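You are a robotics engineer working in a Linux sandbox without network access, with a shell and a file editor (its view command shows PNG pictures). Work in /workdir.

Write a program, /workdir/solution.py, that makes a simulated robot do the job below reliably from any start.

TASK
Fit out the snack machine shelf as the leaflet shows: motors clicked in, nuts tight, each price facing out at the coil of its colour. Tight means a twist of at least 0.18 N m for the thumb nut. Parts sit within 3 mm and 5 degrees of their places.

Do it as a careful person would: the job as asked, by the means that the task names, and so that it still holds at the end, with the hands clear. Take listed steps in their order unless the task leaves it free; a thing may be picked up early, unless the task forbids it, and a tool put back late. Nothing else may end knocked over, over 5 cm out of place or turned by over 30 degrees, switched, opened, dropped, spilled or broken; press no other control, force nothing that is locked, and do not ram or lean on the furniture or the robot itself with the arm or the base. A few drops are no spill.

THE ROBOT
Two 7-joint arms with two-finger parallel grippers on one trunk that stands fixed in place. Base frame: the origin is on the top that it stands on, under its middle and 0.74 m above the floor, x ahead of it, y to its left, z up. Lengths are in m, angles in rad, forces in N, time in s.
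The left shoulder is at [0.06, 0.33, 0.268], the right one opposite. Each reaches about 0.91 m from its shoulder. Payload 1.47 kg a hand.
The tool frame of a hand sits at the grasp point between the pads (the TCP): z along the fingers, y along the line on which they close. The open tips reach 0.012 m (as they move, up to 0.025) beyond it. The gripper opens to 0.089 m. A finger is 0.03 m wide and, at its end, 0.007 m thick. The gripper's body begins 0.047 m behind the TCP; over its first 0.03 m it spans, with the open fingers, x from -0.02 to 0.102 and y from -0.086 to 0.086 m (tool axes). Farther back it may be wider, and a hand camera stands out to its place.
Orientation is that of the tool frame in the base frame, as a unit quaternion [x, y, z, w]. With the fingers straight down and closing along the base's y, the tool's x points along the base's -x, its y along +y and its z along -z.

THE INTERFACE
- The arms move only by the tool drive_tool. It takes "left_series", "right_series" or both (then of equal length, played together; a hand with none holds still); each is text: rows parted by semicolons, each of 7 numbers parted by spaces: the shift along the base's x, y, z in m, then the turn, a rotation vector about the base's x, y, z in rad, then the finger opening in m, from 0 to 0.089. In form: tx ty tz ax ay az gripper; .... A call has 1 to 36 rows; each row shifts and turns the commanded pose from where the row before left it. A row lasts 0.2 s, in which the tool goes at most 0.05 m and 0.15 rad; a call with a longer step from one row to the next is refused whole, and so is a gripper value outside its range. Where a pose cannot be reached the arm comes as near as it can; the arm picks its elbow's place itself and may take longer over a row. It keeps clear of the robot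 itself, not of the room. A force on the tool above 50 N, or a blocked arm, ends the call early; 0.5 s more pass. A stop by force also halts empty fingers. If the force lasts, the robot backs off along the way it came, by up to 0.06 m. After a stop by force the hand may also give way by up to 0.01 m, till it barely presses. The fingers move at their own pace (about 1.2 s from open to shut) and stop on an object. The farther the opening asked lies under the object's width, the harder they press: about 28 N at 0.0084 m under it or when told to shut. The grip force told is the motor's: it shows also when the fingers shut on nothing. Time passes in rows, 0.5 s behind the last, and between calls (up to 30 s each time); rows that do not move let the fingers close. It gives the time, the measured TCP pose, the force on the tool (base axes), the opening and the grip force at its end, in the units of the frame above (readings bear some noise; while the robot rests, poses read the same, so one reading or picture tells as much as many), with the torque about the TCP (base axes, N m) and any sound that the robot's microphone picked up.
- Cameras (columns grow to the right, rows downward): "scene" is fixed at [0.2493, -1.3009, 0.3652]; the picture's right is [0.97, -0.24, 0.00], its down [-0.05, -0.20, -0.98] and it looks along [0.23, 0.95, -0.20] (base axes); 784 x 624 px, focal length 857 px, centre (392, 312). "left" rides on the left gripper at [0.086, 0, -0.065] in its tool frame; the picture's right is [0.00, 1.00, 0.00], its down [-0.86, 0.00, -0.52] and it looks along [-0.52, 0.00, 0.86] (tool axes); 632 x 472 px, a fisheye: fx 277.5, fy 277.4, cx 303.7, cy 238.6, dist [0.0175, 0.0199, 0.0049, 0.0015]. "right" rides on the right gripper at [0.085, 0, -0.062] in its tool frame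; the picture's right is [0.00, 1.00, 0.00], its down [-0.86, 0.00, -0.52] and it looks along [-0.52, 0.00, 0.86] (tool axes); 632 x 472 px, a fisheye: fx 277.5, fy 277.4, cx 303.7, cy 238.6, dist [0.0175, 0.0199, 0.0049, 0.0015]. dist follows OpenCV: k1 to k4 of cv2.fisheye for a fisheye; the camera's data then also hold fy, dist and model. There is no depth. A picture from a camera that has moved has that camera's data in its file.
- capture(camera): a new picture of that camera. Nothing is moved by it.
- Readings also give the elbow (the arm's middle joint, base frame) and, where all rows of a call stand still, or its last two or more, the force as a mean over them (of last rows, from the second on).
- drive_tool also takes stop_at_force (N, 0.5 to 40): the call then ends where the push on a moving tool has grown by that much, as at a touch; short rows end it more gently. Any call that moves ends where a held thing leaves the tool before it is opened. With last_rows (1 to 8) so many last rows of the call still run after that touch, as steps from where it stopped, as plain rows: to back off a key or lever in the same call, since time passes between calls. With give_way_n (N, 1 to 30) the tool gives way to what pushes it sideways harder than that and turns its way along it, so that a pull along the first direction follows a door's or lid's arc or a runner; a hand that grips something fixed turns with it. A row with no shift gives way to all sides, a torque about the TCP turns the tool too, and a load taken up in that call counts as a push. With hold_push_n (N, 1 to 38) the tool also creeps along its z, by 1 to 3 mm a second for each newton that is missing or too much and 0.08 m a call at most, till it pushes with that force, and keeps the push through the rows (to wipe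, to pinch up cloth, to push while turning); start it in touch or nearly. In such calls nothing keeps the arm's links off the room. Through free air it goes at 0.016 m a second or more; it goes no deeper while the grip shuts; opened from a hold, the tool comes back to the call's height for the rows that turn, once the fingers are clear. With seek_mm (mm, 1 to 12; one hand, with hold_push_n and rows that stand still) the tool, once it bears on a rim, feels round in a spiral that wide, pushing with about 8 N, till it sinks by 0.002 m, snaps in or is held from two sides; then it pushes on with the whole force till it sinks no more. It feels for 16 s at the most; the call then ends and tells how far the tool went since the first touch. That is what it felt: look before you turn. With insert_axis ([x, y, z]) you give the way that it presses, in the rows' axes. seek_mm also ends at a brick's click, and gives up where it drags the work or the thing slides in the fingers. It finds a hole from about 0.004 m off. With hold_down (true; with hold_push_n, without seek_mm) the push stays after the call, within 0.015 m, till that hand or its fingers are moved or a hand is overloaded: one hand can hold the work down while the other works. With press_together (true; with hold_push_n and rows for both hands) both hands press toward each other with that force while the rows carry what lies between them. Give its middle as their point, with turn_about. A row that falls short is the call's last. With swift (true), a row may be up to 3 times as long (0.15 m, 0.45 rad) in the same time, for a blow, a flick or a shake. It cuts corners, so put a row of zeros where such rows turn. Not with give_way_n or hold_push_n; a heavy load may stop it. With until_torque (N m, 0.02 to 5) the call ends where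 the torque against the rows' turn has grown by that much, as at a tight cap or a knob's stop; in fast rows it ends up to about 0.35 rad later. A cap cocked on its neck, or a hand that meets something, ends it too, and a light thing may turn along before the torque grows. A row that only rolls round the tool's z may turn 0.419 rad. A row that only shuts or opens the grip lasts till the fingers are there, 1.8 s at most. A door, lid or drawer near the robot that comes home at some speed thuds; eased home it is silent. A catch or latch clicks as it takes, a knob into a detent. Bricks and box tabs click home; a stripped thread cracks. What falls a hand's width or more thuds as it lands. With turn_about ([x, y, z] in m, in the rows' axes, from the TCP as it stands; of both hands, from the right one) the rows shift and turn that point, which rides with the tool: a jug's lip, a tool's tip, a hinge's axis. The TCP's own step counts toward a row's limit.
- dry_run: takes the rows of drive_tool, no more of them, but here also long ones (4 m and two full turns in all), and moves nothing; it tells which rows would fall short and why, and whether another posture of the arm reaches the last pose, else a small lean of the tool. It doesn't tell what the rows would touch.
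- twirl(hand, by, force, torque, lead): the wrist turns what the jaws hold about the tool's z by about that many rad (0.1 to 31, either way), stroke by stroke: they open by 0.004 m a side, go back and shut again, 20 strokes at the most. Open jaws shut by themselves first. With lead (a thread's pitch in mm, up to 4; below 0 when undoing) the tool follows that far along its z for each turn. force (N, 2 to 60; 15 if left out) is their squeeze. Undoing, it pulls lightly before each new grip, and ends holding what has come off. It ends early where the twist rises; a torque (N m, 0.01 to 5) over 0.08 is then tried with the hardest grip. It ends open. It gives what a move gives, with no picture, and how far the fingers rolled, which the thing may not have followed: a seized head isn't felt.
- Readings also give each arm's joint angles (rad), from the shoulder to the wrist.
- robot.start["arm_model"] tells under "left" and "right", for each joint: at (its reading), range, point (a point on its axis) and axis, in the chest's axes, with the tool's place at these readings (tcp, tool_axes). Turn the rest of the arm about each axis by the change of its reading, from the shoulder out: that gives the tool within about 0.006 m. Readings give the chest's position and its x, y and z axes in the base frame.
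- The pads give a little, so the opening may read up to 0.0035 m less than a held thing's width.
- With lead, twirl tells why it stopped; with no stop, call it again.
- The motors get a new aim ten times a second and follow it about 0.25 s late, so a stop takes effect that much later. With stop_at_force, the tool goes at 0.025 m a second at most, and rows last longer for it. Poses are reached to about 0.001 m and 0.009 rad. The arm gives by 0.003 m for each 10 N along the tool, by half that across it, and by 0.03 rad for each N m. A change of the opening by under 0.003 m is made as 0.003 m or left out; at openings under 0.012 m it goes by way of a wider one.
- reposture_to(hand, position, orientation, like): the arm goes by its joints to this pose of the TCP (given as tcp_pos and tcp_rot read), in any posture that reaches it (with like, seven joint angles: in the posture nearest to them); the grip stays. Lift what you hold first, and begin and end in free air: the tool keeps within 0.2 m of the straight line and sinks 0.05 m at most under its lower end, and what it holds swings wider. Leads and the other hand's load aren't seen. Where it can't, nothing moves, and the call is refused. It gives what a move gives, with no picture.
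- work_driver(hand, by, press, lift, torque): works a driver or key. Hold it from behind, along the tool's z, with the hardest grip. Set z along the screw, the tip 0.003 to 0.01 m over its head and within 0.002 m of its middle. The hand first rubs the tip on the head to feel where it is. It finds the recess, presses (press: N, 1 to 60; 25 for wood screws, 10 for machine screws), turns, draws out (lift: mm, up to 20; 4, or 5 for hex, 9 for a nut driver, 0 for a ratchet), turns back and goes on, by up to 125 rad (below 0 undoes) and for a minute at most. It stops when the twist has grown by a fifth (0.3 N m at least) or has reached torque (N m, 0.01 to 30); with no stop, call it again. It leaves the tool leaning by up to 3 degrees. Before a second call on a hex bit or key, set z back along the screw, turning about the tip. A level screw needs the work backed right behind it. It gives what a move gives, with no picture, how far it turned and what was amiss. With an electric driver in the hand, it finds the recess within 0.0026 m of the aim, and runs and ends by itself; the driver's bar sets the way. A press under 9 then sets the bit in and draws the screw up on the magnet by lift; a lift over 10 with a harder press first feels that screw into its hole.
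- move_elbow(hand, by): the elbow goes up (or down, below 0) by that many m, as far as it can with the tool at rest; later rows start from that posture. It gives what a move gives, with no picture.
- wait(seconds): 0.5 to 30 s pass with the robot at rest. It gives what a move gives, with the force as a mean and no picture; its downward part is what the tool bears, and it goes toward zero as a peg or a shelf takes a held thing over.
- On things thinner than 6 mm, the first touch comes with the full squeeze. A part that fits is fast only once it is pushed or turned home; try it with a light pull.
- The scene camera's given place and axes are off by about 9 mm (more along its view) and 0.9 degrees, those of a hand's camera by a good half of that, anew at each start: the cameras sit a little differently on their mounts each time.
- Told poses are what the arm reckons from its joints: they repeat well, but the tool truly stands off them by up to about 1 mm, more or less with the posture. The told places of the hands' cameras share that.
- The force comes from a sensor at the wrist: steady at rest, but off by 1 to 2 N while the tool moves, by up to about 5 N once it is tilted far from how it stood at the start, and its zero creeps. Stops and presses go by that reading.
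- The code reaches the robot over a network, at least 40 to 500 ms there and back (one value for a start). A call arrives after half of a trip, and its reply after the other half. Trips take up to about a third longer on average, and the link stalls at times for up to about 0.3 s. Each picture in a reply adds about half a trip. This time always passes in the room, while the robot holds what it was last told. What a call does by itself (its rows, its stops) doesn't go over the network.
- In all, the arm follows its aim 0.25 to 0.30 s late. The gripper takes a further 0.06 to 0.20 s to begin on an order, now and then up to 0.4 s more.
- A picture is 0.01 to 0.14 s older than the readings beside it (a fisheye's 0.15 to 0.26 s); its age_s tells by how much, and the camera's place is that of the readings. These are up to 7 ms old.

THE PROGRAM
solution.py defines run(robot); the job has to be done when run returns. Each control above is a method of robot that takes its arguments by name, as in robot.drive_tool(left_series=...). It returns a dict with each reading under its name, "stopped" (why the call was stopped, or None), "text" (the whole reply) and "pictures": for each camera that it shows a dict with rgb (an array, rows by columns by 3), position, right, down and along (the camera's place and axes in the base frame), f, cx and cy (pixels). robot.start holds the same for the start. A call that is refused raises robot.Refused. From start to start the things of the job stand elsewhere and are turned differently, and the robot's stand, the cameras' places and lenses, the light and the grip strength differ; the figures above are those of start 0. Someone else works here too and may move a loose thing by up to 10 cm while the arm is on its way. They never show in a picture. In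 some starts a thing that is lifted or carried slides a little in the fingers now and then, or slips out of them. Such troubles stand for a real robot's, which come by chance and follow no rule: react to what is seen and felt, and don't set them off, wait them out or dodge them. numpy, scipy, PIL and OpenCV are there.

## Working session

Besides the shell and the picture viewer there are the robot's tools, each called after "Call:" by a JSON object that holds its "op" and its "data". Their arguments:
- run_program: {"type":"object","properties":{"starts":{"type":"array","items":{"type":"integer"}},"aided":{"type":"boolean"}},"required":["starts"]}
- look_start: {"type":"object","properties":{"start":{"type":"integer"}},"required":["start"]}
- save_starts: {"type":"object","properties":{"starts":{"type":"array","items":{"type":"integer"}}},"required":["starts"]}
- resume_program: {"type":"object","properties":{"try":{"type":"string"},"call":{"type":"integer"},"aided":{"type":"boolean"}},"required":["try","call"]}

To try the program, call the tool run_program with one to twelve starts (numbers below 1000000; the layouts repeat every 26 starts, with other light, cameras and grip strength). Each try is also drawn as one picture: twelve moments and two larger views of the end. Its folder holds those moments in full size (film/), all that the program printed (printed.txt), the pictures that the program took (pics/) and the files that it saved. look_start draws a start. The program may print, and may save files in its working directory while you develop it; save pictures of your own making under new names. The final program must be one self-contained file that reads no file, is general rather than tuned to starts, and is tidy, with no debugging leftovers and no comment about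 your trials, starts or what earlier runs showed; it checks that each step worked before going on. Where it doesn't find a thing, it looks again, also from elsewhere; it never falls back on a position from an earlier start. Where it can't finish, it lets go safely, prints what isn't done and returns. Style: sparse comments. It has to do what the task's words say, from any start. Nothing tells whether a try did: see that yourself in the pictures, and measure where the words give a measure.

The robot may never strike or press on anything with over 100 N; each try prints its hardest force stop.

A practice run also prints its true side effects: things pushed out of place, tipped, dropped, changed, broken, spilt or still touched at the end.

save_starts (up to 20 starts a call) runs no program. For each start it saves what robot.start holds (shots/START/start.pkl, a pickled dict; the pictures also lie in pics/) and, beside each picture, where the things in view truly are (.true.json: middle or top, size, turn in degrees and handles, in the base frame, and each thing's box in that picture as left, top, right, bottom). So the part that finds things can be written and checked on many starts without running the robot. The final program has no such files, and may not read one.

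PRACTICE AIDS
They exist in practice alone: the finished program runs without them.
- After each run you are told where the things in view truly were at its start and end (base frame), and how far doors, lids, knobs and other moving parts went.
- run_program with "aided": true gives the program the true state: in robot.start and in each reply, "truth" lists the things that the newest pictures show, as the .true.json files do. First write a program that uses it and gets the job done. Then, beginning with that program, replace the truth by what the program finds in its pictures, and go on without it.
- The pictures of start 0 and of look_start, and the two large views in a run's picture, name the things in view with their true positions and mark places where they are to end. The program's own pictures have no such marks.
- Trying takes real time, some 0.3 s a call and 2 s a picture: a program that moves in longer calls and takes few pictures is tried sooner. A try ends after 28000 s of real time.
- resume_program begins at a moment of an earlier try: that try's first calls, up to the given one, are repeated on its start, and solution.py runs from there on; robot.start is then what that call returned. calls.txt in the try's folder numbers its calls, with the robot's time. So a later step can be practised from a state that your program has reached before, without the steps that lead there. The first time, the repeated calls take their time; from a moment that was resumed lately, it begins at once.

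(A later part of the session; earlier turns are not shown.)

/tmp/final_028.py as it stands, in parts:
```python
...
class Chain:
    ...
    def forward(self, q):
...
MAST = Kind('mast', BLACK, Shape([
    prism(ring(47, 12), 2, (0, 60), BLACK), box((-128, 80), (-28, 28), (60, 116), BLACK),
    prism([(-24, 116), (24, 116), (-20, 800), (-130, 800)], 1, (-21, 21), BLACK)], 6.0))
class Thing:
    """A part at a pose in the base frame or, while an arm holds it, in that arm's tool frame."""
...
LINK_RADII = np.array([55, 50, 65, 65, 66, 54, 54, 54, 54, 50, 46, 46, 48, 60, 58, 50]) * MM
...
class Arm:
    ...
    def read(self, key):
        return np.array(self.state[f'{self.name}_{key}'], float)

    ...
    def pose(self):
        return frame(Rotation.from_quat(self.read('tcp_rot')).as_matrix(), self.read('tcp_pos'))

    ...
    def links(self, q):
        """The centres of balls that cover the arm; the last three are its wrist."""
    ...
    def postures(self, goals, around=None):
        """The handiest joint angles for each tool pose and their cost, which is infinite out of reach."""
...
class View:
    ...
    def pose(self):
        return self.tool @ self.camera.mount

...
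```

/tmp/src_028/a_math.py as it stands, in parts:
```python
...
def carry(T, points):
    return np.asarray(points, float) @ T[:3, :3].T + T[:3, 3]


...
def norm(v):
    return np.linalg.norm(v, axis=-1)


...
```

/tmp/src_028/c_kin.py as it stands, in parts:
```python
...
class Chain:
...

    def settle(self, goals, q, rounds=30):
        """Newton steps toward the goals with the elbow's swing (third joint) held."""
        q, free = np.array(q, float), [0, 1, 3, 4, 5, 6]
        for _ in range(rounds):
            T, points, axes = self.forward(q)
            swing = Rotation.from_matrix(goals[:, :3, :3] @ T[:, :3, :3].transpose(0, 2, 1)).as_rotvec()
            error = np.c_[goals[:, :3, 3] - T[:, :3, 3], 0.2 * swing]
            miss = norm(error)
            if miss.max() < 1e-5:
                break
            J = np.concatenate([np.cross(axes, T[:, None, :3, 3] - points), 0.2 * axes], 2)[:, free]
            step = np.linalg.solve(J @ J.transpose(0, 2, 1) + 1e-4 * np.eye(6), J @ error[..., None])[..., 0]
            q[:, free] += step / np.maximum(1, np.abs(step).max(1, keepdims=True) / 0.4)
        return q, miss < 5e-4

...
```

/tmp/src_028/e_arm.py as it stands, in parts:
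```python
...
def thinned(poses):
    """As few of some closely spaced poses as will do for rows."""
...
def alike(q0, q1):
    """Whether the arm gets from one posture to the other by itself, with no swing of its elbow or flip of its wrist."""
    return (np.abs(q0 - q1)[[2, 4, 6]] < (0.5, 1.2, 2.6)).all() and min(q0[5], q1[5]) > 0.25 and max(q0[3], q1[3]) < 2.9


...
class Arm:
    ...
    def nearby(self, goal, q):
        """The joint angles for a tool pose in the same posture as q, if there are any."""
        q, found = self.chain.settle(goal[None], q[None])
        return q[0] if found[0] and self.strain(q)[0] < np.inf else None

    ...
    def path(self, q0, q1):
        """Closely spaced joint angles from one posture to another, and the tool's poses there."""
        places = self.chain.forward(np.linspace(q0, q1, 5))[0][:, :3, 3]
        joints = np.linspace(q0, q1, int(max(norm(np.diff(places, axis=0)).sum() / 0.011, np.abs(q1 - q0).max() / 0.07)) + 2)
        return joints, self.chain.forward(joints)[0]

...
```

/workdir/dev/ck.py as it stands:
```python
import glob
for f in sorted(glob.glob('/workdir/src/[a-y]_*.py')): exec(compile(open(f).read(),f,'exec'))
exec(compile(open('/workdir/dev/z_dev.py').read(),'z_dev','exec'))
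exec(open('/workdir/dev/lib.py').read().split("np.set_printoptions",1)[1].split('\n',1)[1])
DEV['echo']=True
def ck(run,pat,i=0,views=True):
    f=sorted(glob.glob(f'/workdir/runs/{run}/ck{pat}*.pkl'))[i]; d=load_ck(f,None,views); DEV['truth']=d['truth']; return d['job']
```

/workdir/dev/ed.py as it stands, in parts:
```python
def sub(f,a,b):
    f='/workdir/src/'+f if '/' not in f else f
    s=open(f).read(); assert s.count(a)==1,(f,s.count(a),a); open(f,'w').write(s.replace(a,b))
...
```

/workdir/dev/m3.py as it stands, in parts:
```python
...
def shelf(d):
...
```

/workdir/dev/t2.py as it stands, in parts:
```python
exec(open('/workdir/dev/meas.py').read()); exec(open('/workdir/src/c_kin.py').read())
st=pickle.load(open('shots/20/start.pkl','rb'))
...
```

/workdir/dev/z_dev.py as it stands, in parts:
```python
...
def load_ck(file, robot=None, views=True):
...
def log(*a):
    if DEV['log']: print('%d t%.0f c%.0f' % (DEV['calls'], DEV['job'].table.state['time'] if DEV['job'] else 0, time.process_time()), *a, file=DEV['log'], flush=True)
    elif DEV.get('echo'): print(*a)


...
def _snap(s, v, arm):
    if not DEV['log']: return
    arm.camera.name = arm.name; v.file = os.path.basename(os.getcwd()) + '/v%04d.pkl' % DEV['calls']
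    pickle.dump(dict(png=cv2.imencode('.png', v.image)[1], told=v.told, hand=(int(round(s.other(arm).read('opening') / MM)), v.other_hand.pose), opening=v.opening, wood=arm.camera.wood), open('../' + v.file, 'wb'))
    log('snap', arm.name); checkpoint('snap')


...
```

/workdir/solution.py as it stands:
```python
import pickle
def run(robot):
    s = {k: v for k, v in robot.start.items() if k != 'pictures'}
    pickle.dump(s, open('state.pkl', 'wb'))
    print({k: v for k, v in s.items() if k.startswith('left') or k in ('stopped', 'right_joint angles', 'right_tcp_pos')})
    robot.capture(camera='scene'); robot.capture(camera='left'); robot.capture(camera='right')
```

Call:
{"op": "resume_program", "data": {"try": "028_start106", "call": 343}}

```text
start 106: the program ran to its end; ended at 696 s after 3 calls; force stops 0; side effects: vend motor0 is still touched; picture: runs/029_start106/film.png
truly, at the start (base frame, m): snack machine shelf middle [0.388, -0.215, 0.039], turned -96.0 degrees; lane divider middle [0.491, 0.297, 0.036], turned -104.0 degrees; lane divider middle [0.48, 0.254, 0.036], turned -104.0 degrees; red snack coil middle [0.402, 0.06, 0.028], turned -88.0 degrees; red price tag middle [0.385, -0.521, 0.021], turned -113.0 degrees; yellow snack coil middle [0.455, 0.153, 0.028], turned -81.0 degrees; yellow price tag middle [0.283, -0.479, 0.021], turned -113.0 degrees; green snack coil middle [0.329, -0.03, 0.028], turned -94.0 degrees; green price tag middle [0.334, -0.5, 0.021], turned -113.0 degrees; motor cover middle [0.492, -0.574, 0.011], turned 110.0 degrees; coil motor middle [0.181, -0.442, 0.02], turned 167.0 degrees; coil motor middle [0.302, -0.4, 0.029], turned -76.0 degrees; coil motor middle [0.534, -0.401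, 0.02], turned -68.0 degrees; thumb nut middle [0.277, -0.653, 0.008], turned -128.0 degrees; thumb nut middle [0.322, -0.597, 0.008], turned 56.0 degrees; leaflet middle [0.654, -0.137, 0.133], turned -94.0 degrees
truly, at the end (base frame, m): snack machine shelf middle [0.388, -0.215, 0.039], turned -96.0 degrees; lane divider middle [0.366, -0.249, 0.034], turned -96.0 degrees; lane divider middle [0.373, -0.178, 0.034], turned -96.0 degrees; red snack coil middle [0.402, 0.06, 0.028], turned -88.0 degrees; red price tag middle [0.385, -0.521, 0.021], turned -113.0 degrees; yellow snack coil middle [0.455, 0.153, 0.028], turned -81.0 degrees; yellow price tag middle [0.283, -0.479, 0.021], turned -113.0 degrees; green snack coil middle [0.329, -0.03, 0.028], turned -94.0 degrees; green price tag middle [0.334, -0.5, 0.021], turned -113.0 degrees; motor cover middle [0.492, -0.574, 0.011], turned 110.0 degrees; coil motor middle [0.254, 0.008, 0.272], turned 90.0 degrees; coil motor middle [0.494, -0.154, 0.035], turned -96.0 degrees; coil motor middle [0.486, -0.226, 0.035], turned -96.0 degrees; thumb nut middle [0.277, -0.653, 0.008], turned -128.0 degrees; thumb nut middle [0.322, -0.597, 0.008], turned 56.0 degrees; price tag holder middle [0.334, -0.5, 0.008], turned -113.0 degrees
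{'stopped': 'stopped in row 21 (left hand): the arm was blocked (forearm on something outside); the commanded pose is now the measured one', 'left_tcp_pos': [0.254, 0.0241, 0.2837], 'left_tcp_rot': [0.639, -0.637, 0.305, 0.305], 'left_wrist_force': [2.8, -1.0, -0.2], 'left_mean force': [2.89, -0.91, -0.2], 'left_moment': [0.23, 0.26, -0.33], 'left_opening': 0.0388, 'left_grip_force': 27.4, 'left_joint angles': [1.351, -1.007, -0.586, 2.911, 0.169, 0.436, -0.874], 'left_elbow': [0.0399, 0.555, 0.4611], 'right_tcp_pos': [0.244, -0.5137, 0.3305], 'right_joint angles': [-0.78, -0.754, -0.002, 2.377, -0.003, 1.517, 1.304], "left joints allow a turn about the tool's z of": [3.142, -4.538]}
```

```bash
cd /workdir; cp /tmp/final_028.py solution.py; ls runs/029_start106 runs/029_start106/pics runs/029_start106/film; python3 - <<'EOF'
import cv2,glob,numpy as np
fs=sorted(glob.glob('/workdir/runs/029_start106/pics/*.png'))
print(fs)
im=cv2.imread('/workdir/runs/029_start106/film.png'); print(im.shape)
a=im[600:1000,68:572]; a=cv2.resize(a,None,fx=1.56,fy=1.56)
sc=[cv2.imread(f) for f in fs if 'scene' in f][-1]
cv2.imwrite('/workdir/v/a.png',np.hstack([a[:624],sc]))
EOF
cat > dev/t29.py <<'EOF'
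exec(open('/workdir/dev/ck.py').read())
s=pickle.load(open('/workdir/runs/029_start106/state.pkl','rb'))
s0=pickle.load(open('/workdir/shots/2/start.pkl','rb')); s['arm_model']=s.get('arm_model') or s0['arm_model']
arm=Arm(None,s,'left'); q=arm.joints
L=arm.links(q)[0]; mast=Thing(MAST,np.eye(4)).cloud
d=cKDTree(mast).query(L)[0]-LINK_RADII
for c,g in zip(L,d): print(c.round(3), round(g,3))
print(arm.chain.forward(q)[0][0][:3,3], arm.pose[:3,:3].round(2))
print(arm.postures([arm.pose]))
EOF
python3 dev/t29.py
```

```text
runs/029_start106:
calls.txt
film
film.png
pics
printed.txt
solution.py
state.pkl

runs/029_start106/film:
00_0s.png
01_23s.png
02_49s.png
03_80s.png
04_109s.png
05_174s.png
06_234s.png
07_292s.png
08_393s.png
09_491s.png
10_609s.png
11_696s.png

runs/029_start106/pics:
388_scene.json
388_scene.png
389_left.json
389_left.png
390_right.json
390_right.png
['/workdir/runs/029_start106/pics/388_scene.png', '/workdir/runs/029_start106/pics/389_left.png', '/workdir/runs/029_start106/pics/390_right.png']
(1000, 1280, 3)
[0.11 0.34 0.27] 0.28
[0.08 0.41 0.32] 0.347
[0.04 0.44 0.34] 0.354
[0.02 0.52 0.39] 0.437
[0.04 0.56 0.46] 0.47
[-0.01  0.53  0.49] 0.45
[0.03 0.49 0.51] 0.414
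[0.07 0.45 0.52] 0.383
[0.11 0.48 0.5 ] 0.416
[0.13 0.41 0.47] 0.364
[0.14 0.35 0.46] 0.315
[0.14 0.28 0.46] 0.251
[0.17 0.23 0.43] 0.215
[0.2  0.25 0.4 ] 0.235
[0.25 0.21 0.43] 0.256
[0.25 0.15 0.39] 0.23
[0.25 0.02 0.28] [[ 0.   -1.    0.  ]
 [-0.63 -0.   -0.78]
 [ 0.78  0.   -0.63]]
(array([[ 0.75, -0.84,  0.  ,  2.84,  1.01,  0.74, -1.46]]), array([0.31]))
```

View /workdir/v/a.png

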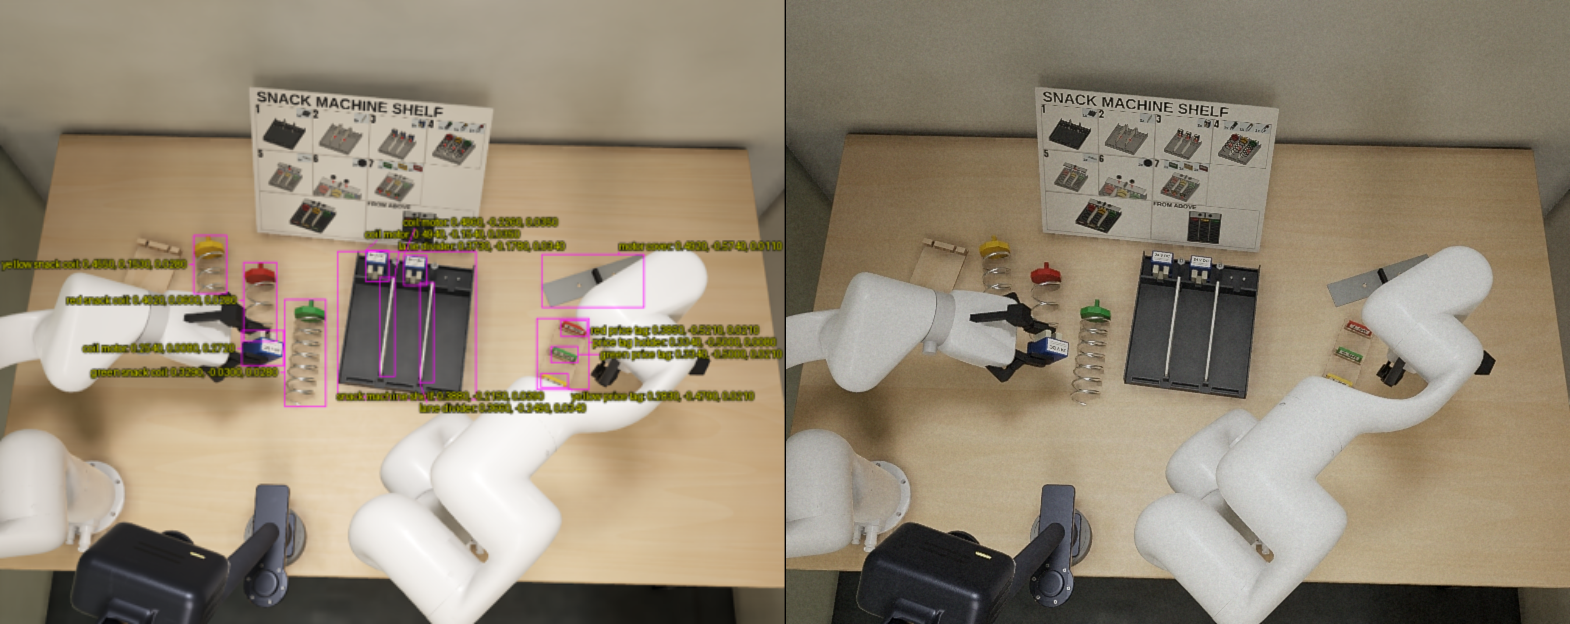

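```bash
cd /workdir; cat > dev/t30.py <<'EOF'
exec(open('/workdir/dev/ck.py').read())
rows=[]
for run in sorted(glob.glob('/workdir/runs/02[56]_*')):
    prev=None
    for f in sorted(glob.glob(run+'/ck*_snap.pkl')):
        try: job=load_ck(f,None,False)['job']
        except Exception as e: continue
        tb=job.table
        cur={n:(a.joints,a.pose,a.load is not None) for n,a in tb.arms.items()}
        for e in job.errands:
            a=e.arm
            if a.load is not None and prev and not prev[a.name][2] and norm((a.pose-e.put.hover)[:3,3])<0.01:
                q1=a.nearby(e.put.hover,e.put.q); q0=a.nearby(e.pick.tool,prev[a.name][0])
                if q0 is None or q1 is None: continue
                rows.append((os.path.basename(run),os.path.basename(f),a.name,e.kind.name,q0,q1,a.joints,alike(q0,q1),tb.walls,a.chain))
        prev=cur
for r in rows:
    d=r[6]-r[5]
    if abs(d[2])>0.3: print(r[0][-2:],r[1][2:6],r[2][0],r[3][:6],'A' if r[7] else 'J',r[4].round(1),r[5].round(1),'drift',d[[0,2,4]].round(2))
d=np.array([r[6]-r[5] for r in rows if r[7]]); print(len(d),len(rows),np.percentile(np.abs(d[:,2]),[50,75,90,97,100]))
pickle.dump([r[:9]+(r[9].__dict__,) for r in rows],open('/tmp/drift.pkl','wb'))
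EOF
OMP_NUM_THREADS=1 python3 dev/t30.py
```

```text
52 0087 l divide J [ 0.2 -0.5  0.   3.   0.2  0.9  0.6] [0.8 0.4 0.  1.8 0.3 0.9 1.3] drift [-0.35  0.4  -0.21]
52 0114 l divide J [-0.1 -0.3  0.   2.9  0.3  1.1  0.3] [0.7 0.7 0.  1.4 0.6 1.2 1.2] drift [-0.28  0.4  -0.29]
52 0186 r motor J [ 0.1  0.9 -0.   1.2  0.2  1.5  0.4] [-0.3  0.9  0.   1.5  0.9  1.5 -2.4] drift [-0.44  0.61 -0.43]
52 0206 r motor A [ 0.1  0.5  0.   1.9 -0.   0.8 -0.1] [ 0.5  0.2  0.   2.1 -0.   0.8 -1.8] drift [-0.39  0.41 -0.11]
52 0226 r motor J [-0.4  0.2 -0.1  2.4 -0.1  1.1 -0.2] [-0.3  0.8  0.   1.5 -0.7  1.7  2.6] drift [ 0.33 -0.45  0.26]
52 0245 r motor A [-0.5  0.3 -0.1  2.2  0.   0.7  0.4] [ 0.4  0.3  0.   2.  -0.   0.9  1.2] drift [-0.29  0.31 -0.11]
52 0369 r yellow J [ 1.2  0.1  0.1  2.5 -0.   0.6  1.2] [ 0.5 -0.1  0.   2.4 -0.   0.9 -2.1] drift [ 0.57 -0.56 -0.11]
52 0527 r yellow J [-0.4  0.  -0.   2.6  0.   0.5  0.4] [ 0.3 -0.4  0.   2.9 -0.   0.6  1.1] drift [-0.32  0.36  0.25]
54 0141 r motor J [-0.2 -0.4 -0.   3.  -0.   0.6 -2.1] [ 0.4  0.1  0.   2.2  0.   0.8 -1.1] drift [-0.36  0.37 -0.08]
54 0255 r motor J [-1.1 -0.3 -0.   3.   0.4  0.9  0.3] [ 0.1 -0.3  0.   2.4  1.2  1.2  0.9] drift [-0.59  0.53  0.1 ]
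54 0353 l yellow A [ 0.2  0.2  0.2  2.3 -0.1  0.6 -0.8] [ 1.   0.7  0.   1.3 -0.   1.2 -0.5] drift [-0.26  0.39 -0.27]
54 0378 r green  A [ 0.8  0.1  0.   2.5 -0.   0.6 -0.8] [ 0.1 -0.4  0.   2.7  0.   0.9 -1.5] drift [ 0.35 -0.35 -0.18]
54 0420 r thumb  A [-0.7  0.1 -0.1  2.6  0.   0.4 -1.8] [ 0.3  0.1  0.   2.3  0.   0.8 -1.2] drift [-0.4   0.41 -0.06]
54 0700 r thumb  A [-0.9  0.1 -0.1  2.5  0.   0.5 -2.1] [ 0.3  0.1  0.   2.2  0.   0.8 -1.2] drift [-0.55  0.56 -0.08]
58 0088 l divide J [ 1.5 -0.6  0.   3.1 -0.2  0.9 -0.7] [0.7 0.7 0.  1.5 0.3 1.1 1.4] drift [ 0.24 -0.32  0.22]
58 0236 r motor A [-0.6  0.3 -0.   2.1  0.   0.7 -0.3] [ 0.3 -0.4  0.   2.7 -0.   0.8  1.1] drift [-0.46  0.48  0.25]
58 0461 r red pr J [-0.1  0.6 -0.   1.7  0.   0.8  1. ] [ 0.4  0.5  0.   1.9 -0.   0.8 -2. ] drift [-0.63  0.71 -0.47]
58 0492 r yellow J [-0.2  0.4 -0.   2.1  0.   0.7  0.8] [ 0.6  0.4  0.   2.  -0.   0.8 -1.9] drift [-0.61  0.66 -0.39]
58 0518 r green  J [-0.1  0.5 -0.   1.9  0.   0.7  0.9] [ 0.7  0.3  0.   2.1 -0.   0.8 -1.7] drift [-0.68  0.72 -0.39]
63 0128 l divide J [ 1.7 -0.6 -0.   3.1 -0.2  0.9  2.7] [ 1.1  0.8  0.   1.3 -0.3  1.2  1.9] drift [ 0.21 -0.32  0.24]
63 0155 r motor A [ 0.2  0.8  0.   1.5 -0.3  1.4 -0.5] [-0.2  0.9  0.   1.5  0.9  1.5 -2.4] drift [-0.35  0.49 -0.32]
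63 0176 r motor A [ 0.1  0.5  0.   1.9 -0.   0.8 -0.1] [ 0.7  0.3  0.   2.   0.   0.9 -1.7] drift [-0.41  0.44 -0.16]
63 0326 r green  J [ 0.9 -0.4  0.   2.9  0.   0.6 -1.7] [ 0.3  0.   0.   2.2  0.   0.9 -2.2] drift [ 0.35 -0.35  0.01]
63 0347 r cover A [ 0.1  1.   0.   1.1 -0.   1.1 -0.5] [ 0.5  0.3  0.   2.   0.   0.9 -1.8] drift [-0.3   0.33 -0.12]
65 0093 l divide J [ 2.1 -0.6 -0.   3.   0.1  0.9  0.3] [ 1.1  0.2  0.   2.2 -0.3  0.9 -1. ] drift [ 0.77 -0.79  0.22]
65 0125 l divide J [ 2.2 -0.5  0.1  3.1  0.1  0.6  0.5] [ 1.1  0.4  0.   1.9  0.   0.9 -1.3] drift [ 0.83 -0.95  0.55]
65 0225 r motor J [ 0.6 -1.   0.   2.9  0.5  0.5 -2.3] [ 0.8  0.1  0.   2.2 -0.   0.8 -1.6] drift [-0.34  0.35 -0.05]
65 0404 r yellow A [ 1.4  0.1 -0.   2.5  0.   0.6  2. ] [-0.9  0.6  0.   1.7  0.6  1.4  0.4] drift [ 0.58 -0.74  0.36]
65 0446 r yellow A [-0.5  0.4 -0.   2.   0.   0.7 -2. ] [ 0.7 -0.2  0.   2.5 -0.   0.9 -1.8] drift [-0.6   0.58  0.2 ]
65 0488 r green  A [ 1.2 -0.1  0.   2.6  0.   0.6  1.9] [ 0.6 -0.2  0.   2.5 -0.   0.9  1.2] drift [ 0.37 -0.36 -0.11]
65 0509 r cover A [ 0.1  0.8  0.   1.4 -0.   0.9 -1.2] [ 0.8  0.1  0.   2.2 -0.   0.8 -1.6] drift [-0.42  0.42 -0.06]
65 0531 r thumb  A [-0.6 -0.1  0.   2.9  0.   0.4  2.1] [ 0.8  0.1  0.   2.2 -0.   0.8  1.6] drift [-0.63  0.64 -0.11]
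65 0584 r thumb  A [-0.2  0.5 -0.   1.9  0.   0.7 -0.9] [ 0.7  0.1  0.   2.2 -0.   0.8 -1.7] drift [-0.51  0.52 -0.09]
65 0633 r red pr J [ 0.1  0.3  0.   2.2 -0.   0.6  1.2] [ 1.  -0.6  0.   3.  -0.   0.7  1.8] drift [-0.35  0.44  0.37]
65 0657 r yellow J [-0.   0.1 -0.   2.6  0.   0.5  1. ] [ 0.7 -0.6  0.   3.  -0.   0.7  1.5] drift [-0.27  0.35  0.3 ]
66 0187 r motor A [-0.2  1.   0.   1.3  0.8  1.6 -2.5] [ 0.3  0.6  0.   1.7 -0.4  1.3 -0.7] drift [ 0.33 -0.4   0.22]
66 0228 r motor J [ 0.2  0.6 -0.   1.9 -0.5  1.4  2.7] [ 0.   0.7  0.   1.6 -0.2  1.7 -0.2] drift [-0.33  0.43 -0.2 ]
66 0247 r motor A [-0.1  0.1  0.   2.4 -0.   0.6 -1.9] [ 0.5  0.2  0.   2.1  0.   0.8 -1.8] drift [-0.3   0.31 -0.07]
66 0288 r motor A [-0.7  0.1 -0.1  2.4  0.   0.6 -0.7] [ 0.4  0.2  0.   2.   0.   0.9 -2. ] drift [-0.54  0.57 -0.2 ]
66 0333 r yellow A [ 1.3  0.2 -0.   2.3  0.   0.7  1.7] [ 0.5 -0.1  0.   2.4  0.   0.9  1.1] drift [ 0.42 -0.41 -0.09]
66 0354 r green  A [ 0.9 -0.  -0.   2.6 -0.   0.6 -1.6] [ 0.3 -0.1  0.   2.4  0.   0.9 -2.2] drift [ 0.33 -0.32 -0.04]
66 0403 r thumb  A [-0.1  0.5  0.   2.  -0.   0.7 -1.9] [ 0.6  0.1  0.   2.2  0.   0.8 -1.8] drift [-0.33  0.34 -0.07]
66 0470 r thumb  A [-0.2  0.6 -0.   1.8  0.   0.8  1.9] [0.5 0.2 0.  2.1 0.  0.8 1.2] drift [-0.33  0.34 -0.09]
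66 0516 r red pr J [-0.2  0.4 -0.   2.1  0.   0.6  0.4] [ 0.6 -0.5  0.   3.   0.   0.7  1.3] drift [-0.27  0.34  0.28]
66 0560 r yellow J [-0.3  0.3 -0.1  2.3  0.1  0.6  0.2] [ 0.3 -0.4  0.   2.9  0.   0.7  1.1] drift [-0.28  0.32  0.23]
68 0166 l divide J [ 1.8 -0.6  0.1  3.1 -0.1  0.9 -0.4] [ 1.1  0.8  0.   1.2 -0.3  1.2 -1.1] drift [ 0.26 -0.41  0.32]
68 0194 r motor A [ 0.   0.5  0.   1.9  0.3  0.9 -2.2] [ 0.5 -0.1  0.   2.4  1.3  0.8 -2. ] drift [-0.38  0.38  0.01]
68 0390 r green  A [ 0.9 -0.3  0.   2.9  0.   0.6 -1.5] [ 0.3  0.   0.   2.2  0.   0.9 -2.2] drift [ 0.36 -0.37  0.01]
68 0481 r thumb  A [-0.5  0.5 -0.   2.   0.   0.6 -2. ] [ 0.5  0.3  0.   2.   0.   0.9 -1.9] drift [-0.4   0.43 -0.17]
68 0511 r red pr A [-0.2  0.4 -0.   2.   0.   0.7  0.7] [ 0.6 -0.4  0.   2.9  0.   0.6  1.3] drift [-0.3   0.34  0.22]
68 0540 r yellow A [-0.3  0.3 -0.1  2.3  0.1  0.6  0.5] [ 0.3 -0.3  0.   2.8  0.   0.6  1.1] drift [-0.3   0.32  0.17]
69 0116 l divide J [ 2.1 -0.5  0.   3.  -0.3  1.1 -0.4] [0.8 0.6 0.  1.6 0.6 1.  1.3] drift [ 0.36 -0.49  0.3 ]
69 0162 l divide J [ 1.6 -0.6  0.2  3.1 -0.2  0.8  2.3] [ 0.9  0.4  0.   1.9  0.3  0.8 -1.6] drift [ 2.15 -1.96 -0.96]
69 0242 r motor A [-0.5  0.4 -0.   2.1  0.   0.7 -0. ] [ 0.2 -0.6  0.   2.9 -0.   0.9  0.9] drift [-0.34  0.37  0.28]
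69 0342 r red co A [ 1.   0.3  0.1  2.2 -0.   0.7  1.6] [ 0.3 -0.2  0.   2.4  0.   0.9  0.7] drift [ 0.35 -0.35 -0.07]
69 0363 r yellow J [ 1.3 -0.3 -0.   2.9 -0.   0.6  1.9] [ 0.4 -0.3  0.   2.6  0.   0.9 -2.3] drift [ 1.19 -1.11 -0.74]
69 0534 r red pr J [-0.   0.5  0.   1.9 -0.   0.7  0.7] [ 0.4  0.3  0.   2.1  0.   0.7 -2.1] drift [-0.59  0.61 -0.27]
69 0559 r yellow A [-0.2  0.3 -0.   2.2  0.   0.6  0.5] [ 0.5  0.2  0.   2.3  0.   0.7 -1.9] drift [-0.48  0.48 -0.15]
69 0584 r green  A [-0.1  0.4 -0.   2.1  0.   0.7  0.6] [ 0.7  0.1  0.   2.3  0.   0.7 -1.8] drift [-0.55  0.55 -0.13]
70 0296 r motor A [ 0.4  0.4 -0.1  2.   0.   0.7  0.1] [ 0.6  0.2  0.   2.2 -0.   0.8 -1.8] drift [-0.34  0.35 -0.07]
70 0395 r cover A [ 0.1  0.9 -0.   1.3  0.3  1.1  1. ] [ 0.7  0.3  0.   1.9 -0.   1.2 -0. ] drift [-0.35  0.38 -0.12]
70 0416 r thumb  A [-0.3  0.3  0.1  2.3 -0.1  0.5 -2.3] [ 0.8  0.1  0.   2.2 -0.   0.8 -1.5] drift [-0.45  0.46 -0.08]
71 0159 r motor A [-0.   0.2  0.   2.2 -0.   0.7  0.2] [ 0.7  0.1  0.   2.2 -0.   0.8  1.5] drift [-0.3   0.3  -0.06]
71 0369 r thumb  A [-0.5  0.4 -0.   2.2  0.   0.6 -2.4] [ 0.6  0.1  0.   2.2 -0.   0.8 -1.8] drift [-0.44  0.45 -0.1 ]
71 0404 r thumb  A [-0.4  0.6  0.   1.7 -0.   0.8 -2.3] [ 0.5  0.2  0.   2.1 -0.   0.8 -1.9] drift [-0.35  0.36 -0.1 ]
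72 0089 l divide A [-0.  -0.2 -0.   2.8 -0.   0.5 -0.1] [ 0.9  0.2  0.   2.1 -0.   0.8  0.9] drift [-0.48  0.49 -0.15]
72 0123 l divide A [-0.1 -0.2 -0.   2.8 -0.   0.5 -0.3] [ 1.   0.4  0.   1.9 -0.   0.9  1. ] drift [-0.44  0.49 -0.25]
72 0198 l motor A [ 0.7 -0.9  0.   2.8  0.8  0.8  0.2] [ 0.8  0.5  0.   1.6 -0.   1.   2.4] drift [-0.33  0.41 -0.25]
72 0226 r motor A [ 1.1 -0.   0.   2.7 -0.1  1.  -0.1] [-0.5  0.7  0.   1.8  1.1  1.3 -2.5] drift [ 0.43 -0.53  0.25]
72 0292 l yellow J [ 0.3 -0.3 -0.   2.9 -0.   0.6 -1. ] [ 0.9  0.3  0.   1.9 -0.   1.  -0.4] drift [-0.31  0.34 -0.12]
72 0377 r thumb  A [-0.7  0.   0.   2.7 -0.   0.4  1. ] [0.6 0.2 0.  2.1 0.  0.8 2.1] drift [-0.49  0.51 -0.14]
72 0408 r thumb  A [-0.6 -0.1  0.   2.9  0.   0.4  0.7] [0.4 0.1 0.  2.2 0.  0.8 1.5] drift [-0.49  0.49 -0.07]
72 0438 r red pr A [-0.2 -0.1 -0.   2.8 -0.   0.5 -1.8] [ 1.  -0.1  0.   2.6  0.   0.6 -0.6] drift [-0.72  0.74  0.19]
73 0179 r motor A [ 0.1  0.4 -0.   2.   0.   0.7 -0.2] [ 0.7  0.2  0.   2.1  0.   0.8 -1.7] drift [-0.41  0.43 -0.13]
73 0275 r motor A [-0.6  0.3 -0.   2.2  0.   0.7 -0.4] [ 0.4  0.3  0.   1.9  0.   0.9 -2. ] drift [-0.58  0.64 -0.3 ]
73 0477 r yellow A [-0.3  0.1 -0.1  2.5  0.   0.5  0.7] [ 0.4 -0.3  0.   2.8  0.   0.6  1.1] drift [-0.32  0.35  0.21]
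74 0223 r motor A [ 0.1  0.4  0.   2.  -0.   0.8 -0.4] [ 0.7  0.2  0.   2.1  0.   0.8 -1.6] drift [-0.39  0.4  -0.09]
74 0270 r motor A [-0.7  0.   0.   2.5 -0.   0.6 -1.2] [ 0.5  0.2  0.   2.1  0.   0.8 -1.8] drift [-0.53  0.55 -0.16]
74 0314 r motor A [-0.   0.7 -0.   1.6 -0.1  1.4 -0.2] [-0.2  0.9  0.   1.4  0.9  1.5 -2.4] drift [-0.41  0.61 -0.45]
74 0473 r thumb  A [-0.3  1.1  0.   1.  -0.   1.1 -1.6] [ 0.4  0.2  0.   2.1  0.   0.8 -1.9] drift [-0.37  0.38 -0.12]
75 0226 r motor A [ 0.2  0.5  0.   1.9 -0.   0.8  0.2] [ 0.6  0.2  0.   2.   0.   0.9 -1.8] drift [-0.42  0.44 -0.15]
75 0272 r motor A [-0.6  0.1  0.1  2.4 -0.   0.6 -1. ] [ 0.5  0.3  0.   2.   0.   0.9 -1.9] drift [-0.5   0.54 -0.21]
75 0414 r cover A [-0.   0.7 -0.   1.7  0.   0.8  2.3] [0.6 0.2 0.  2.1 0.  0.9 1.4] drift [-0.38  0.4  -0.12]
75 0436 r thumb  A [-0.2  0.4  0.   2.2 -0.   0.6  0.6] [0.7 0.2 0.  2.1 0.  0.8 1.4] drift [-0.32  0.34 -0.1 ]
76 0141 r motor A [-0.5  0.2  0.1  2.3 -0.1  0.6  2.6] [ 0.2 -0.3  0.   2.3  0.9  1.1  1.4] drift [-0.38  0.33  0.09]
76 0275 r motor A [-1.1  0.2 -0.   2.3  0.   0.6 -0.6] [-0.1 -0.1  0.   2.5 -0.   0.8 -1.7] drift [-0.48  0.48  0.09]
76 0342 r green  A [ 0.6 -0.  -0.   2.6 -0.   0.6 -1.1] [-0.1 -0.6  0.   2.8 -0.   0.9 -1.9] drift [ 0.39 -0.39 -0.27]
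76 0404 r thumb  A [-0.8  0.4  0.   2.2 -0.   0.6 -2.1] [ 0.2 -0.1  0.   2.5 -0.   0.8 -1.4] drift [-0.41  0.41  0.08]
76 0435 r thumb  A [-1.1  0.1 -0.   2.6  0.   0.4 -2. ] [ 0.  -0.1  0.   2.5 -0.   0.8 -1.6] drift [-0.59  0.59  0.14]
77 0150 r motor A [ 0.1  0.4  0.   2.1 -0.   0.7 -1.9] [ 0.7  0.2  0.   2.2 -0.   0.8 -1.6] drift [-0.3   0.3  -0.06]
77 0240 r motor A [-0.4  0.2 -0.   2.3  0.   0.7 -0.6] [ 0.4  0.2  0.   2.  -0.   0.9 -1.9] drift [-0.45  0.48 -0.17]
77 0303 r green  A [ 0.9 -0.1  0.   2.6  0.   0.6 -1.5] [ 0.3 -0.1  0.   2.4 -0.   0.9 -2.2] drift [ 0.32 -0.32 -0.03]
77 0345 r thumb  A [-0.2  0.8 -0.   1.4  0.   0.9  1.9] [ 0.6  0.2  0.   2.2 -0.   0.8  1.4] drift [-0.37  0.38 -0.09]
77 0380 r thumb  A [-0.3  0.8 -0.   1.5  0.   0.9  1.8] [ 0.5  0.2  0.   2.1 -0.   0.8  1.3] drift [-0.34  0.36 -0.1 ]
164 267 [0.26 0.38 0.49 0.59 0.74]
```

```bash
cd /workdir; python3 - <<'EOF'
exec(open('/workdir/dev/ed.py').read())
sub('c_kin.py','''    def settle(self, goals, q, rounds=30):
        """Newton steps toward the goals with the elbow's swing (third joint) held."""
        q, free = np.array(q, float), [0, 1, 3, 4, 5, 6]
''','''    def settle(self, goals, q, rounds=30, free=(0, 1, 3, 4, 5, 6)):
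        """Newton steps toward the goals; unless it is set free, the elbow's swing (third joint) is held."""
        q = np.array(q, float)
''')
sub('c_kin.py','1e-4 * np.eye(6)','1e-4 * np.eye(len(free))')
EOF
cat > dev/t31.py <<'EOF'
exec(open('/workdir/dev/ck.py').read())
rows=pickle.load(open('/tmp/drift.pkl','rb'))
res=[]
for r in rows:
    if not r[7]: continue
    a=Arm.__new__(Arm); a.chain=Chain.__new__(Chain); a.chain.__dict__.update(r[9])
    q0,q1,act=r[4:7]
    poses=thinned(a.path(q0,q1)[1]); q=q0[None]
    for T in poses: q=a.chain.settle(T[None],q,2,range(7))[0]
    e=lambda x: norm(a.links(x)[0]-a.links(act)[0]).max()
    res.append((e(q1),e(q[0]),act[2]-q1[2],q[0][2]-q1[2]))
res=np.array(res)
print(np.percentile(res[:,:2],[50,75,90,97,100],axis=0)*1000, np.corrcoef(res[:,2],res[:,3])[0,1], np.polyfit(res[:,3],res[:,2],1))
EOF
OMP_NUM_THREADS=1 python3 dev/t31.py
```

```text
[[ 17.88   2.89]
 [ 27.65   5.47]
 [ 42.53  10.43]
 [ 67.8   22.4 ]
 [103.12  36.4 ]] 0.9683817105847143 [0.94 0.02]
```

```bash
cd /workdir; awk '$1>=158 && $1<=174 || $1>=204 && $1<=216' runs/026_start76/log.txt | grep -v "snap \(left\|right\)" | grep -v repos | cut -c1-230; grep -n "sounds" src/*.py | cut -c1-160
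```

```text
158 t314 c63   . drive r 2r  [363.3, -290.4, 208.8] F [-0.2, -0.1, -0.2] op 88.8   
162 t320 c64   . drive r 2r  [244.2, -513.8, 330.2] F [-0.1, 0.2, -0.2] op 88.8   
164 t322 c65 gauge_load SIDE [ 0.8 -0.   0.2] [0.2, 1.1, 0.0] ERR [0.0, 1.0, -0.0] yaw-0 tilt 1/2
164 t322 c65 gauge_shelf 0.59 [1.3, -0.1, -0.0] r[0.0, 0.0, -0.1] view [ 0.1  0.  -0.1]
165 t322 c65   . drive l 1r  [441.8, -219.7, 127.4] F [0.0, -0.5, 0.8] op 24.0   
166 t324 c65   . drive l 9r {'stop_at_force': 5} [442.0, -219.7, 92.9] F [-0.1, -0.2, 0.5] op 24.0   
167 t326 c65   . drive l 11r {'stop_at_force': 5} [441.4, -220.2, 84.7] F [-0.2, -0.1, 0.8] op 24.0  stopped in row 9 (left hand): the force on the tool changed by as much as was asked; the commanded pose now li 
168 t329 c65   . drive l 7r {'stop_at_force': 5} [441.4, -220.0, 84.7] F [-0.3, -0.1, 1.2] op 24.0  stopped in row 4 (left hand): the force on the tool changed by as much as was asked; the commanded pose now li 
168 t330 c65 lower short 8.8 off [ 0.4 -0.2  8.8]
169 t330 c65   . drive l 5r {'hold_push_n': 10, 'seek_mm': 4} [442.8, -215.5, 77.9] F [0.6, -0.4, 1.6] op 24.0  stopped in row 5 (left hand): it sank and bears again, or is held from two sides; the commanded pose is now th stopped
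170 t339 c65   . drive l 6r {'stop_at_force': 20} [443.2, -216.7, 76.8] F [-4.9, 4.5, 17.7] op 24.0   
171 t341 c65   . drive l 3r  [441.7, -217.7, 75.8] F [0.5, -4.9, 0.7] op 24.0 snap  
172 t342 c65   . drive l 1r  [442.4, -215.4, 76.1] F [0.4, -0.4, 0.5] op 44.4   
173 t343 c65   . drive l 7r  [442.9, -211.8, 161.4] F [0.4, -0.5, 0.3] op 44.4   
174 t345 c65   . drive l 1r  [443.0, -212.0, 161.3] F [0.3, -0.5, 0.2] op 50.4   
174 t347 c65 ATTEMPT 3 motor
174 t347 c69 PLAN motor rest pick right g38 c0.3 gape64 back85 put right g38 c2.9 gape64 back85 lift24 ONWARD left g170 c3.8 gape44 back85 [435.9, -105.0, 235.6] r[17.0, -66.8, -161.3]
204 t413 c72   . drive r 2r  [508.1, -362.8, 207.6] F [0.2, -0.1, -0.2] op 88.8   
208 t419 c73   . drive r 2r  [357.0, -626.8, 360.4] F [-0.1, 0.1, 0.0] op 88.8   
210 t421 c73 gauge_load SIDE [ 0.1 -0.1  1.3] [0.0, -0.1, -0.0] ERR [-1.0, -1.0, -1.0] yaw-0 tilt 0/1
210 t421 c74 gauge_shelf 0.61 [-0.2, -0.0, -0.0] r[0.0, -0.0, -0.0] view [-0.  0. -0.]
211 t421 c74   . drive l 1r  [444.0, -287.0, 131.6] F [0.2, -0.8, 0.5] op 24.0   
212 t423 c74   . drive l 9r {'stop_at_force': 5} [445.1, -287.4, 98.3] F [0.0, -0.8, 0.5] op 24.0   
213 t426 c74   . drive l 12r {'stop_at_force': 5} [444.0, -287.2, 81.2] F [0.5, -0.8, 1.6] op 24.0  stopped in row 12 (left hand): the force on the tool changed by as much as was asked; the commanded pose now l 
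213 t430 c74 lower short 1.6 off [ 0.3 -0.1  1.6]
214 t430 c74   . drive l 1r  [443.0, -286.5, 80.2] F [0.3, -1.1, 0.7] op 44.4   
215 t432 c74   . drive l 7r  [442.5, -269.0, 163.1] F [0.2, -0.9, 0.6] op 44.4   
216 t434 c74   . drive l 1r  [442.4, -269.2, 163.2] F [0.3, -1.0, 0.5] op 50.4   
216 t435 c74 ATTEMPT 4 motor
216 t435 c77 PLAN motor rest pick right g36 c0.2 gape64 back85 put right g36 c15.4 gape64 back85 lift24 
src/e_arm.py:118:        self.column, self.camera, self.sounds = Thing(COLUMN, shift(*self.chain.shoulder[:2])), None, ''
src/e_arm.py:261:        self.sounds += self.state['heard'] or ''
src/j_act.py:55:        thing.haunts, arm.sounds = [thing.pose, self.put.pose], ''
src/j_act.py:187:            if 'snap' not in arm.sounds:
src/j_act.py:190:        self.anchored |= 'snap' in arm.sounds
src/j_act.py:191:        return 'snap' in arm.sounds
```

```bash
cd /workdir; cat > dev/t32.py <<'EOF'
exec(open('/workdir/dev/ck.py').read())
import re
for run in sorted(glob.glob('/workdir/runs/0[12][0-9]_*')):
    f=glob.glob(run+'/ck*_end.pkl')
    if not f: continue
    try: d=load_ck(f[0],None,False)
    except Exception as e: continue
    L=open(run+'/log.txt').read()
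    if 'ATTEMPT 2 ' not in L or 'ATTEMPT 5 ' not in L: continue
    sh=d['job'].table.shelf.pose
    ms=[t for t in d['truth'] if 'coil motor' in t['name'] and abs(carry(inv(sh),t['centre'])[1]-0.098)<0.008 and 0.03<t['centre'][2]<0.04]
    ms=sorted(ms,key=lambda t:carry(inv(sh),t['centre'])[0])
    print(os.path.basename(run),'snaps',len(re.findall(r'op [\d.]+ snap',L)),[(int(t['centre'][2]*1000),t['tilt'],int(t['foot_top_z'][0]*1000)) for t in ms], end=' | ')
EOF
OMP_NUM_THREADS=1 python3 dev/t32.py
```

```text
020_start1 snaps 3 [(35, 0, 6), (35, 0, 6), (35, 0, 6)] | 020_start12 snaps 3 [(35, 0, 6), (35, 0, 6), (35, 0, 6), (31, 90, 11)] | 020_start4 snaps 3 [(35, 0, 6), (35, 0, 6), (35, 0, 6)] | 020_start7 snaps 3 [(35, 0, 6), (35, 0, 6), (35, 0, 6)] | 020_start8 snaps 3 [(35, 0, 6), (35, 0, 6), (35, 0, 6)] | 021_start35 snaps 3 [(35, 0, 6), (35, 0, 6), (35, 0, 6), (31, 90, 12)] | 021_start36 snaps 3 [(35, 0, 6), (35, 0, 6), (35, 0, 6)] | 021_start40 snaps 3 [(35, 0, 6), (35, 0, 6), (35, 0, 6)] | 021_start41 snaps 3 [(35, 0, 6), (35, 0, 6), (35, 0, 6)] | 025_start52 snaps 3 [(35, 0, 6), (35, 0, 6), (35, 0, 6)] | 025_start54 snaps 3 [(35, 0, 6), (35, 0, 6), (35, 0, 6)] | 025_start58 snaps 3 [(35, 0, 6), (35, 0, 6), (35, 0, 6)] | 025_start63 snaps 3 [(35, 0, 6), (35, 0, 6), (35, 0, 6)] | 025_start65 snaps 2 [(35, 0, 6), (36, 0, 7), (35, 0, 6)] | 025_start66 snaps 3 [(35, 0, 6), (35, 0, 6), (35, 0, 6)] | 025_start68 snaps 3 [(35, 0, 6), (35, 0, 6), (35, 0, 6)] | 025_start69 snaps 3 [(35, 0, 6), (35, 0, 6), (35, 0, 6)] | 026_start70 snaps 3 [(35, 0, 6), (35, 0, 6), (35, 0, 6)] | 026_start71 snaps 3 [(35, 0, 6), (35, 0, 6), (35, 0, 6)] | 026_start72 snaps 2 [(35, 0, 6), (36, 0, 7), (35, 0, 6)] | 026_start73 snaps 3 [(35, 0, 6), (35, 0, 6), (35, 0, 6)] | 026_start74 snaps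 3 [(35, 0, 6), (35, 0, 6), (35, 0, 6)] | 026_start75 snaps 3 [(35, 0, 6), (35, 0, 6), (36, 0, 7)] | 026_start76 snaps 2 [(35, 0, 6), (36, 0, 7), (35, 0, 6)] | 026_start77 snaps 3 [(35, 0, 6), (35, 0, 6), (35, 0, 6)] | 
```

```bash
cd /workdir; for r in 025_start65 026_start72 026_start75; do echo == $r; grep -n "PLAN motor\|op [0-9.]* snap\|SNAG\|lower short" runs/$r/log.txt | awk -F: '{print $2 $3 $4 $5}' | awk '$1>125 && $1<400' | cut -c1-150 | head -32; done
```

```text
== 025_start65
128 t311 c76 lower short 0.1 off [ 0.5 -0.5  0.1]
139 t331 c89 PLAN motor rest pick left g38 c0.1 gape64 back85 put left g38 c2.9 gape64 back85 lift24 ONWARD right g0 c1.4 gape44 back85 [354.4, -59.0,
181 t437 c95 lower short 1.6 off [-0.1  0.   1.6]
184 t440 c95   . drive r 10r {'stop_at_force' 32} [345.0, 39.1, 75.1] F [-1.8, 0.2, 0.2] op 24.2 snap stopped in row 9 (right hand) the force on the t
188 t450 c100 PLAN motor rest pick left g38 c0.3 gape64 back85 put left g38 c3.0 gape64 back85 lift24 ONWARD right g0 c1.4 gape44 back85 [354.4, -59.0
233 t551 c105 lower short 19.2 off [-0.3  0.3 19.2]
253 t606 c109 lower short 16.2 off [ 0.4  0.4 16.2]
272 t651 c111 lower short 16.7 off [ 0.1  0.4 16.7]
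276 t665 c117 PLAN motor rest pick right g36 c0.2 gape64 back85 put right g36 c2.0 gape64 back85 lift24 ONWARD left g1 c1.4 gape44 back85 [340.0, -107
318 t762 c122 lower short 2.3 off [0.7 0.5 2.3]
319 t762 c123   . drive l 6r {'stop_at_force' 20} [449.0, -62.2, 76.6] F [0.2, -0.6, -1.0] op 24.2 snap stopped in row 6 (left hand) the force on the 
333 t793 c123 SNAG in take stopped in row 3 (left hand) the held thing left the tool; the commanded pose is now the measured one
359 t850 c130 lower short 0.1 off [ 0.3 -0.7  0.1]
375 t881 c131 SNAG in bring stopped in row 5 (left hand) the held thing left the tool; the commanded pose is now the measured one
== 026_start72
126 t248 c68 lower short -0.1 off [ 0.6  0.8 -0.1]
136 t262 c71 PLAN motor final pick left g1 c4.3 gape44 back85 put left g1 c6.8 gape44 back85 lift52 
156 t298 c72 lower short 1.5 off [0.  0.5 1.5]
159 t301 c72   . drive l 10r {'stop_at_force' 32} [476.1, -29.2, 76.5] F [-1.7, -1.3, -1.4] op 23.9 snap stopped in row 10 (left hand) the force on th
163 t309 c76 PLAN motor rest pick right g38 c0.2 gape64 back85 put right g38 c2.9 gape64 back85 lift24 ONWARD left g0 c1.4 gape44 back85 [250.0, -5.5,
206 t392 c83 lower short 1.3 off [-0.4  1.2  1.3]
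209 t396 c89 PLAN motor rest pick right g43 c0.6 gape64 back85 put right g43 c9.5 gape64 back85 lift24 
229 t440 c91 lower short -2.8 off [ 0.2 -0.6 -2.8]
232 t444 c92 PLAN motor final pick right g0 c1.4 gape44 back85 put right g0 c3.9 gape44 back85 lift52 
237 t452 c92 SNAG in size_up something has moved
237 t452 c93 PLAN motor final pick right g0 c1.4 gape44 back85 put right g0 c3.9 gape44 back85 lift52 
251 t481 c94 lower short 1.5 off [-0.5  0.3  1.5]
252 t481 c94   . drive r 6r {'stop_at_force' 20} [476.0, -171.8, 75.5] F [-0.1, 0.4, -2.3] op 23.9 snap stopped in row 6 (right hand) the force on the
273 t523 c96 lower short 0.0 off [-0.2  0.8  0. ]
295 t563 c98 lower short 0.2 off [0.7 0.5 0.2]
319 t609 c101 lower short 0.0 off [-0.  -0.1  0. ]
340 t645 c104 lower short 0.5 off [-0.4  0.3  0.5]
356 t670 c105 SNAG in take the grasp missed
380 t714 c108 lower short 2.1 off [0.  0.4 2.1]
== 026_start75
148 t283 c80 lower short 0.1 off [ 0.7 -0.2  0.1]
168 t314 c84 PLAN motor final pick right g1 c1.4 gape44 back85 put right g1 c3.8 gape44 back85 lift52 
184 t344 c84 lower short 1.3 off [0.4 0.8 1.3]
187 t347 c84   . drive r 10r {'stop_at_force' 32} [410.3, 21.8, 74.7] F [0.4, -0.1, -1.7] op 24.0 snap stopped in row 10 (right hand) the force on the
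191 t355 c100 PLAN motor rest pick right g92 c4.1 gape64 back85 put right g92 c10.3 gape64 back85 lift24 
211 t401 c100 lower short 0.3 off [0.4 0.3 0.3]
214 t405 c101 PLAN motor final pick right g0 c1.4 gape44 back85 put right g0 c3.9 gape44 back85 lift52 
229 t436 c102 lower short 1.8 off [0.3 0.  1.8]
232 t439 c102   . drive r 10r {'stop_at_force' 32} [463.4, -25.9, 75.0] F [0.2, 0.3, -1.4] op 24.0 snap stopped in row 9 (right hand) the force on the
236 t447 c111 PLAN motor rest pick right g92 c5.7 gape54 back85 put right g92 c12.6 gape64 back85 lift24 
256 t490 c112 lower short 1.0 off [0.2 0.3 1. ]
259 t494 c112 PLAN motor final pick right g0 c1.4 gape44 back85 put right g0 c4.4 gape44 back85 lift52 
275 t524 c113 lower short 1.8 off [-0.   0.5  1.8]
276 t524 c113   . drive r 6r {'stop_at_force' 20} [517.9, -74.4, 76.4] F [-2.8, -2.0, 0.1] op 24.0 snap stopped in row 6 (right hand) the force on the
298 t567 c116 lower short -0.2 off [ 0.3  0.  -0.2]
319 t604 c117 lower short -0.0 off [ 0.1  0.5 -0. ]
344 t648 c120 lower short 10.9 off [-0.1 -0.4 10.9]
350 t658 c121 lower short 11.2 off [-0.  -0.6 11.2]
365 t684 c124 lower short 9.6 off [-0.2 -0.1  9.6]
381 t712 c126 SNAG in verify it is not in its seat
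396 t741 c127 lower short 0.3 off [0.2 0.7 0.3]
```

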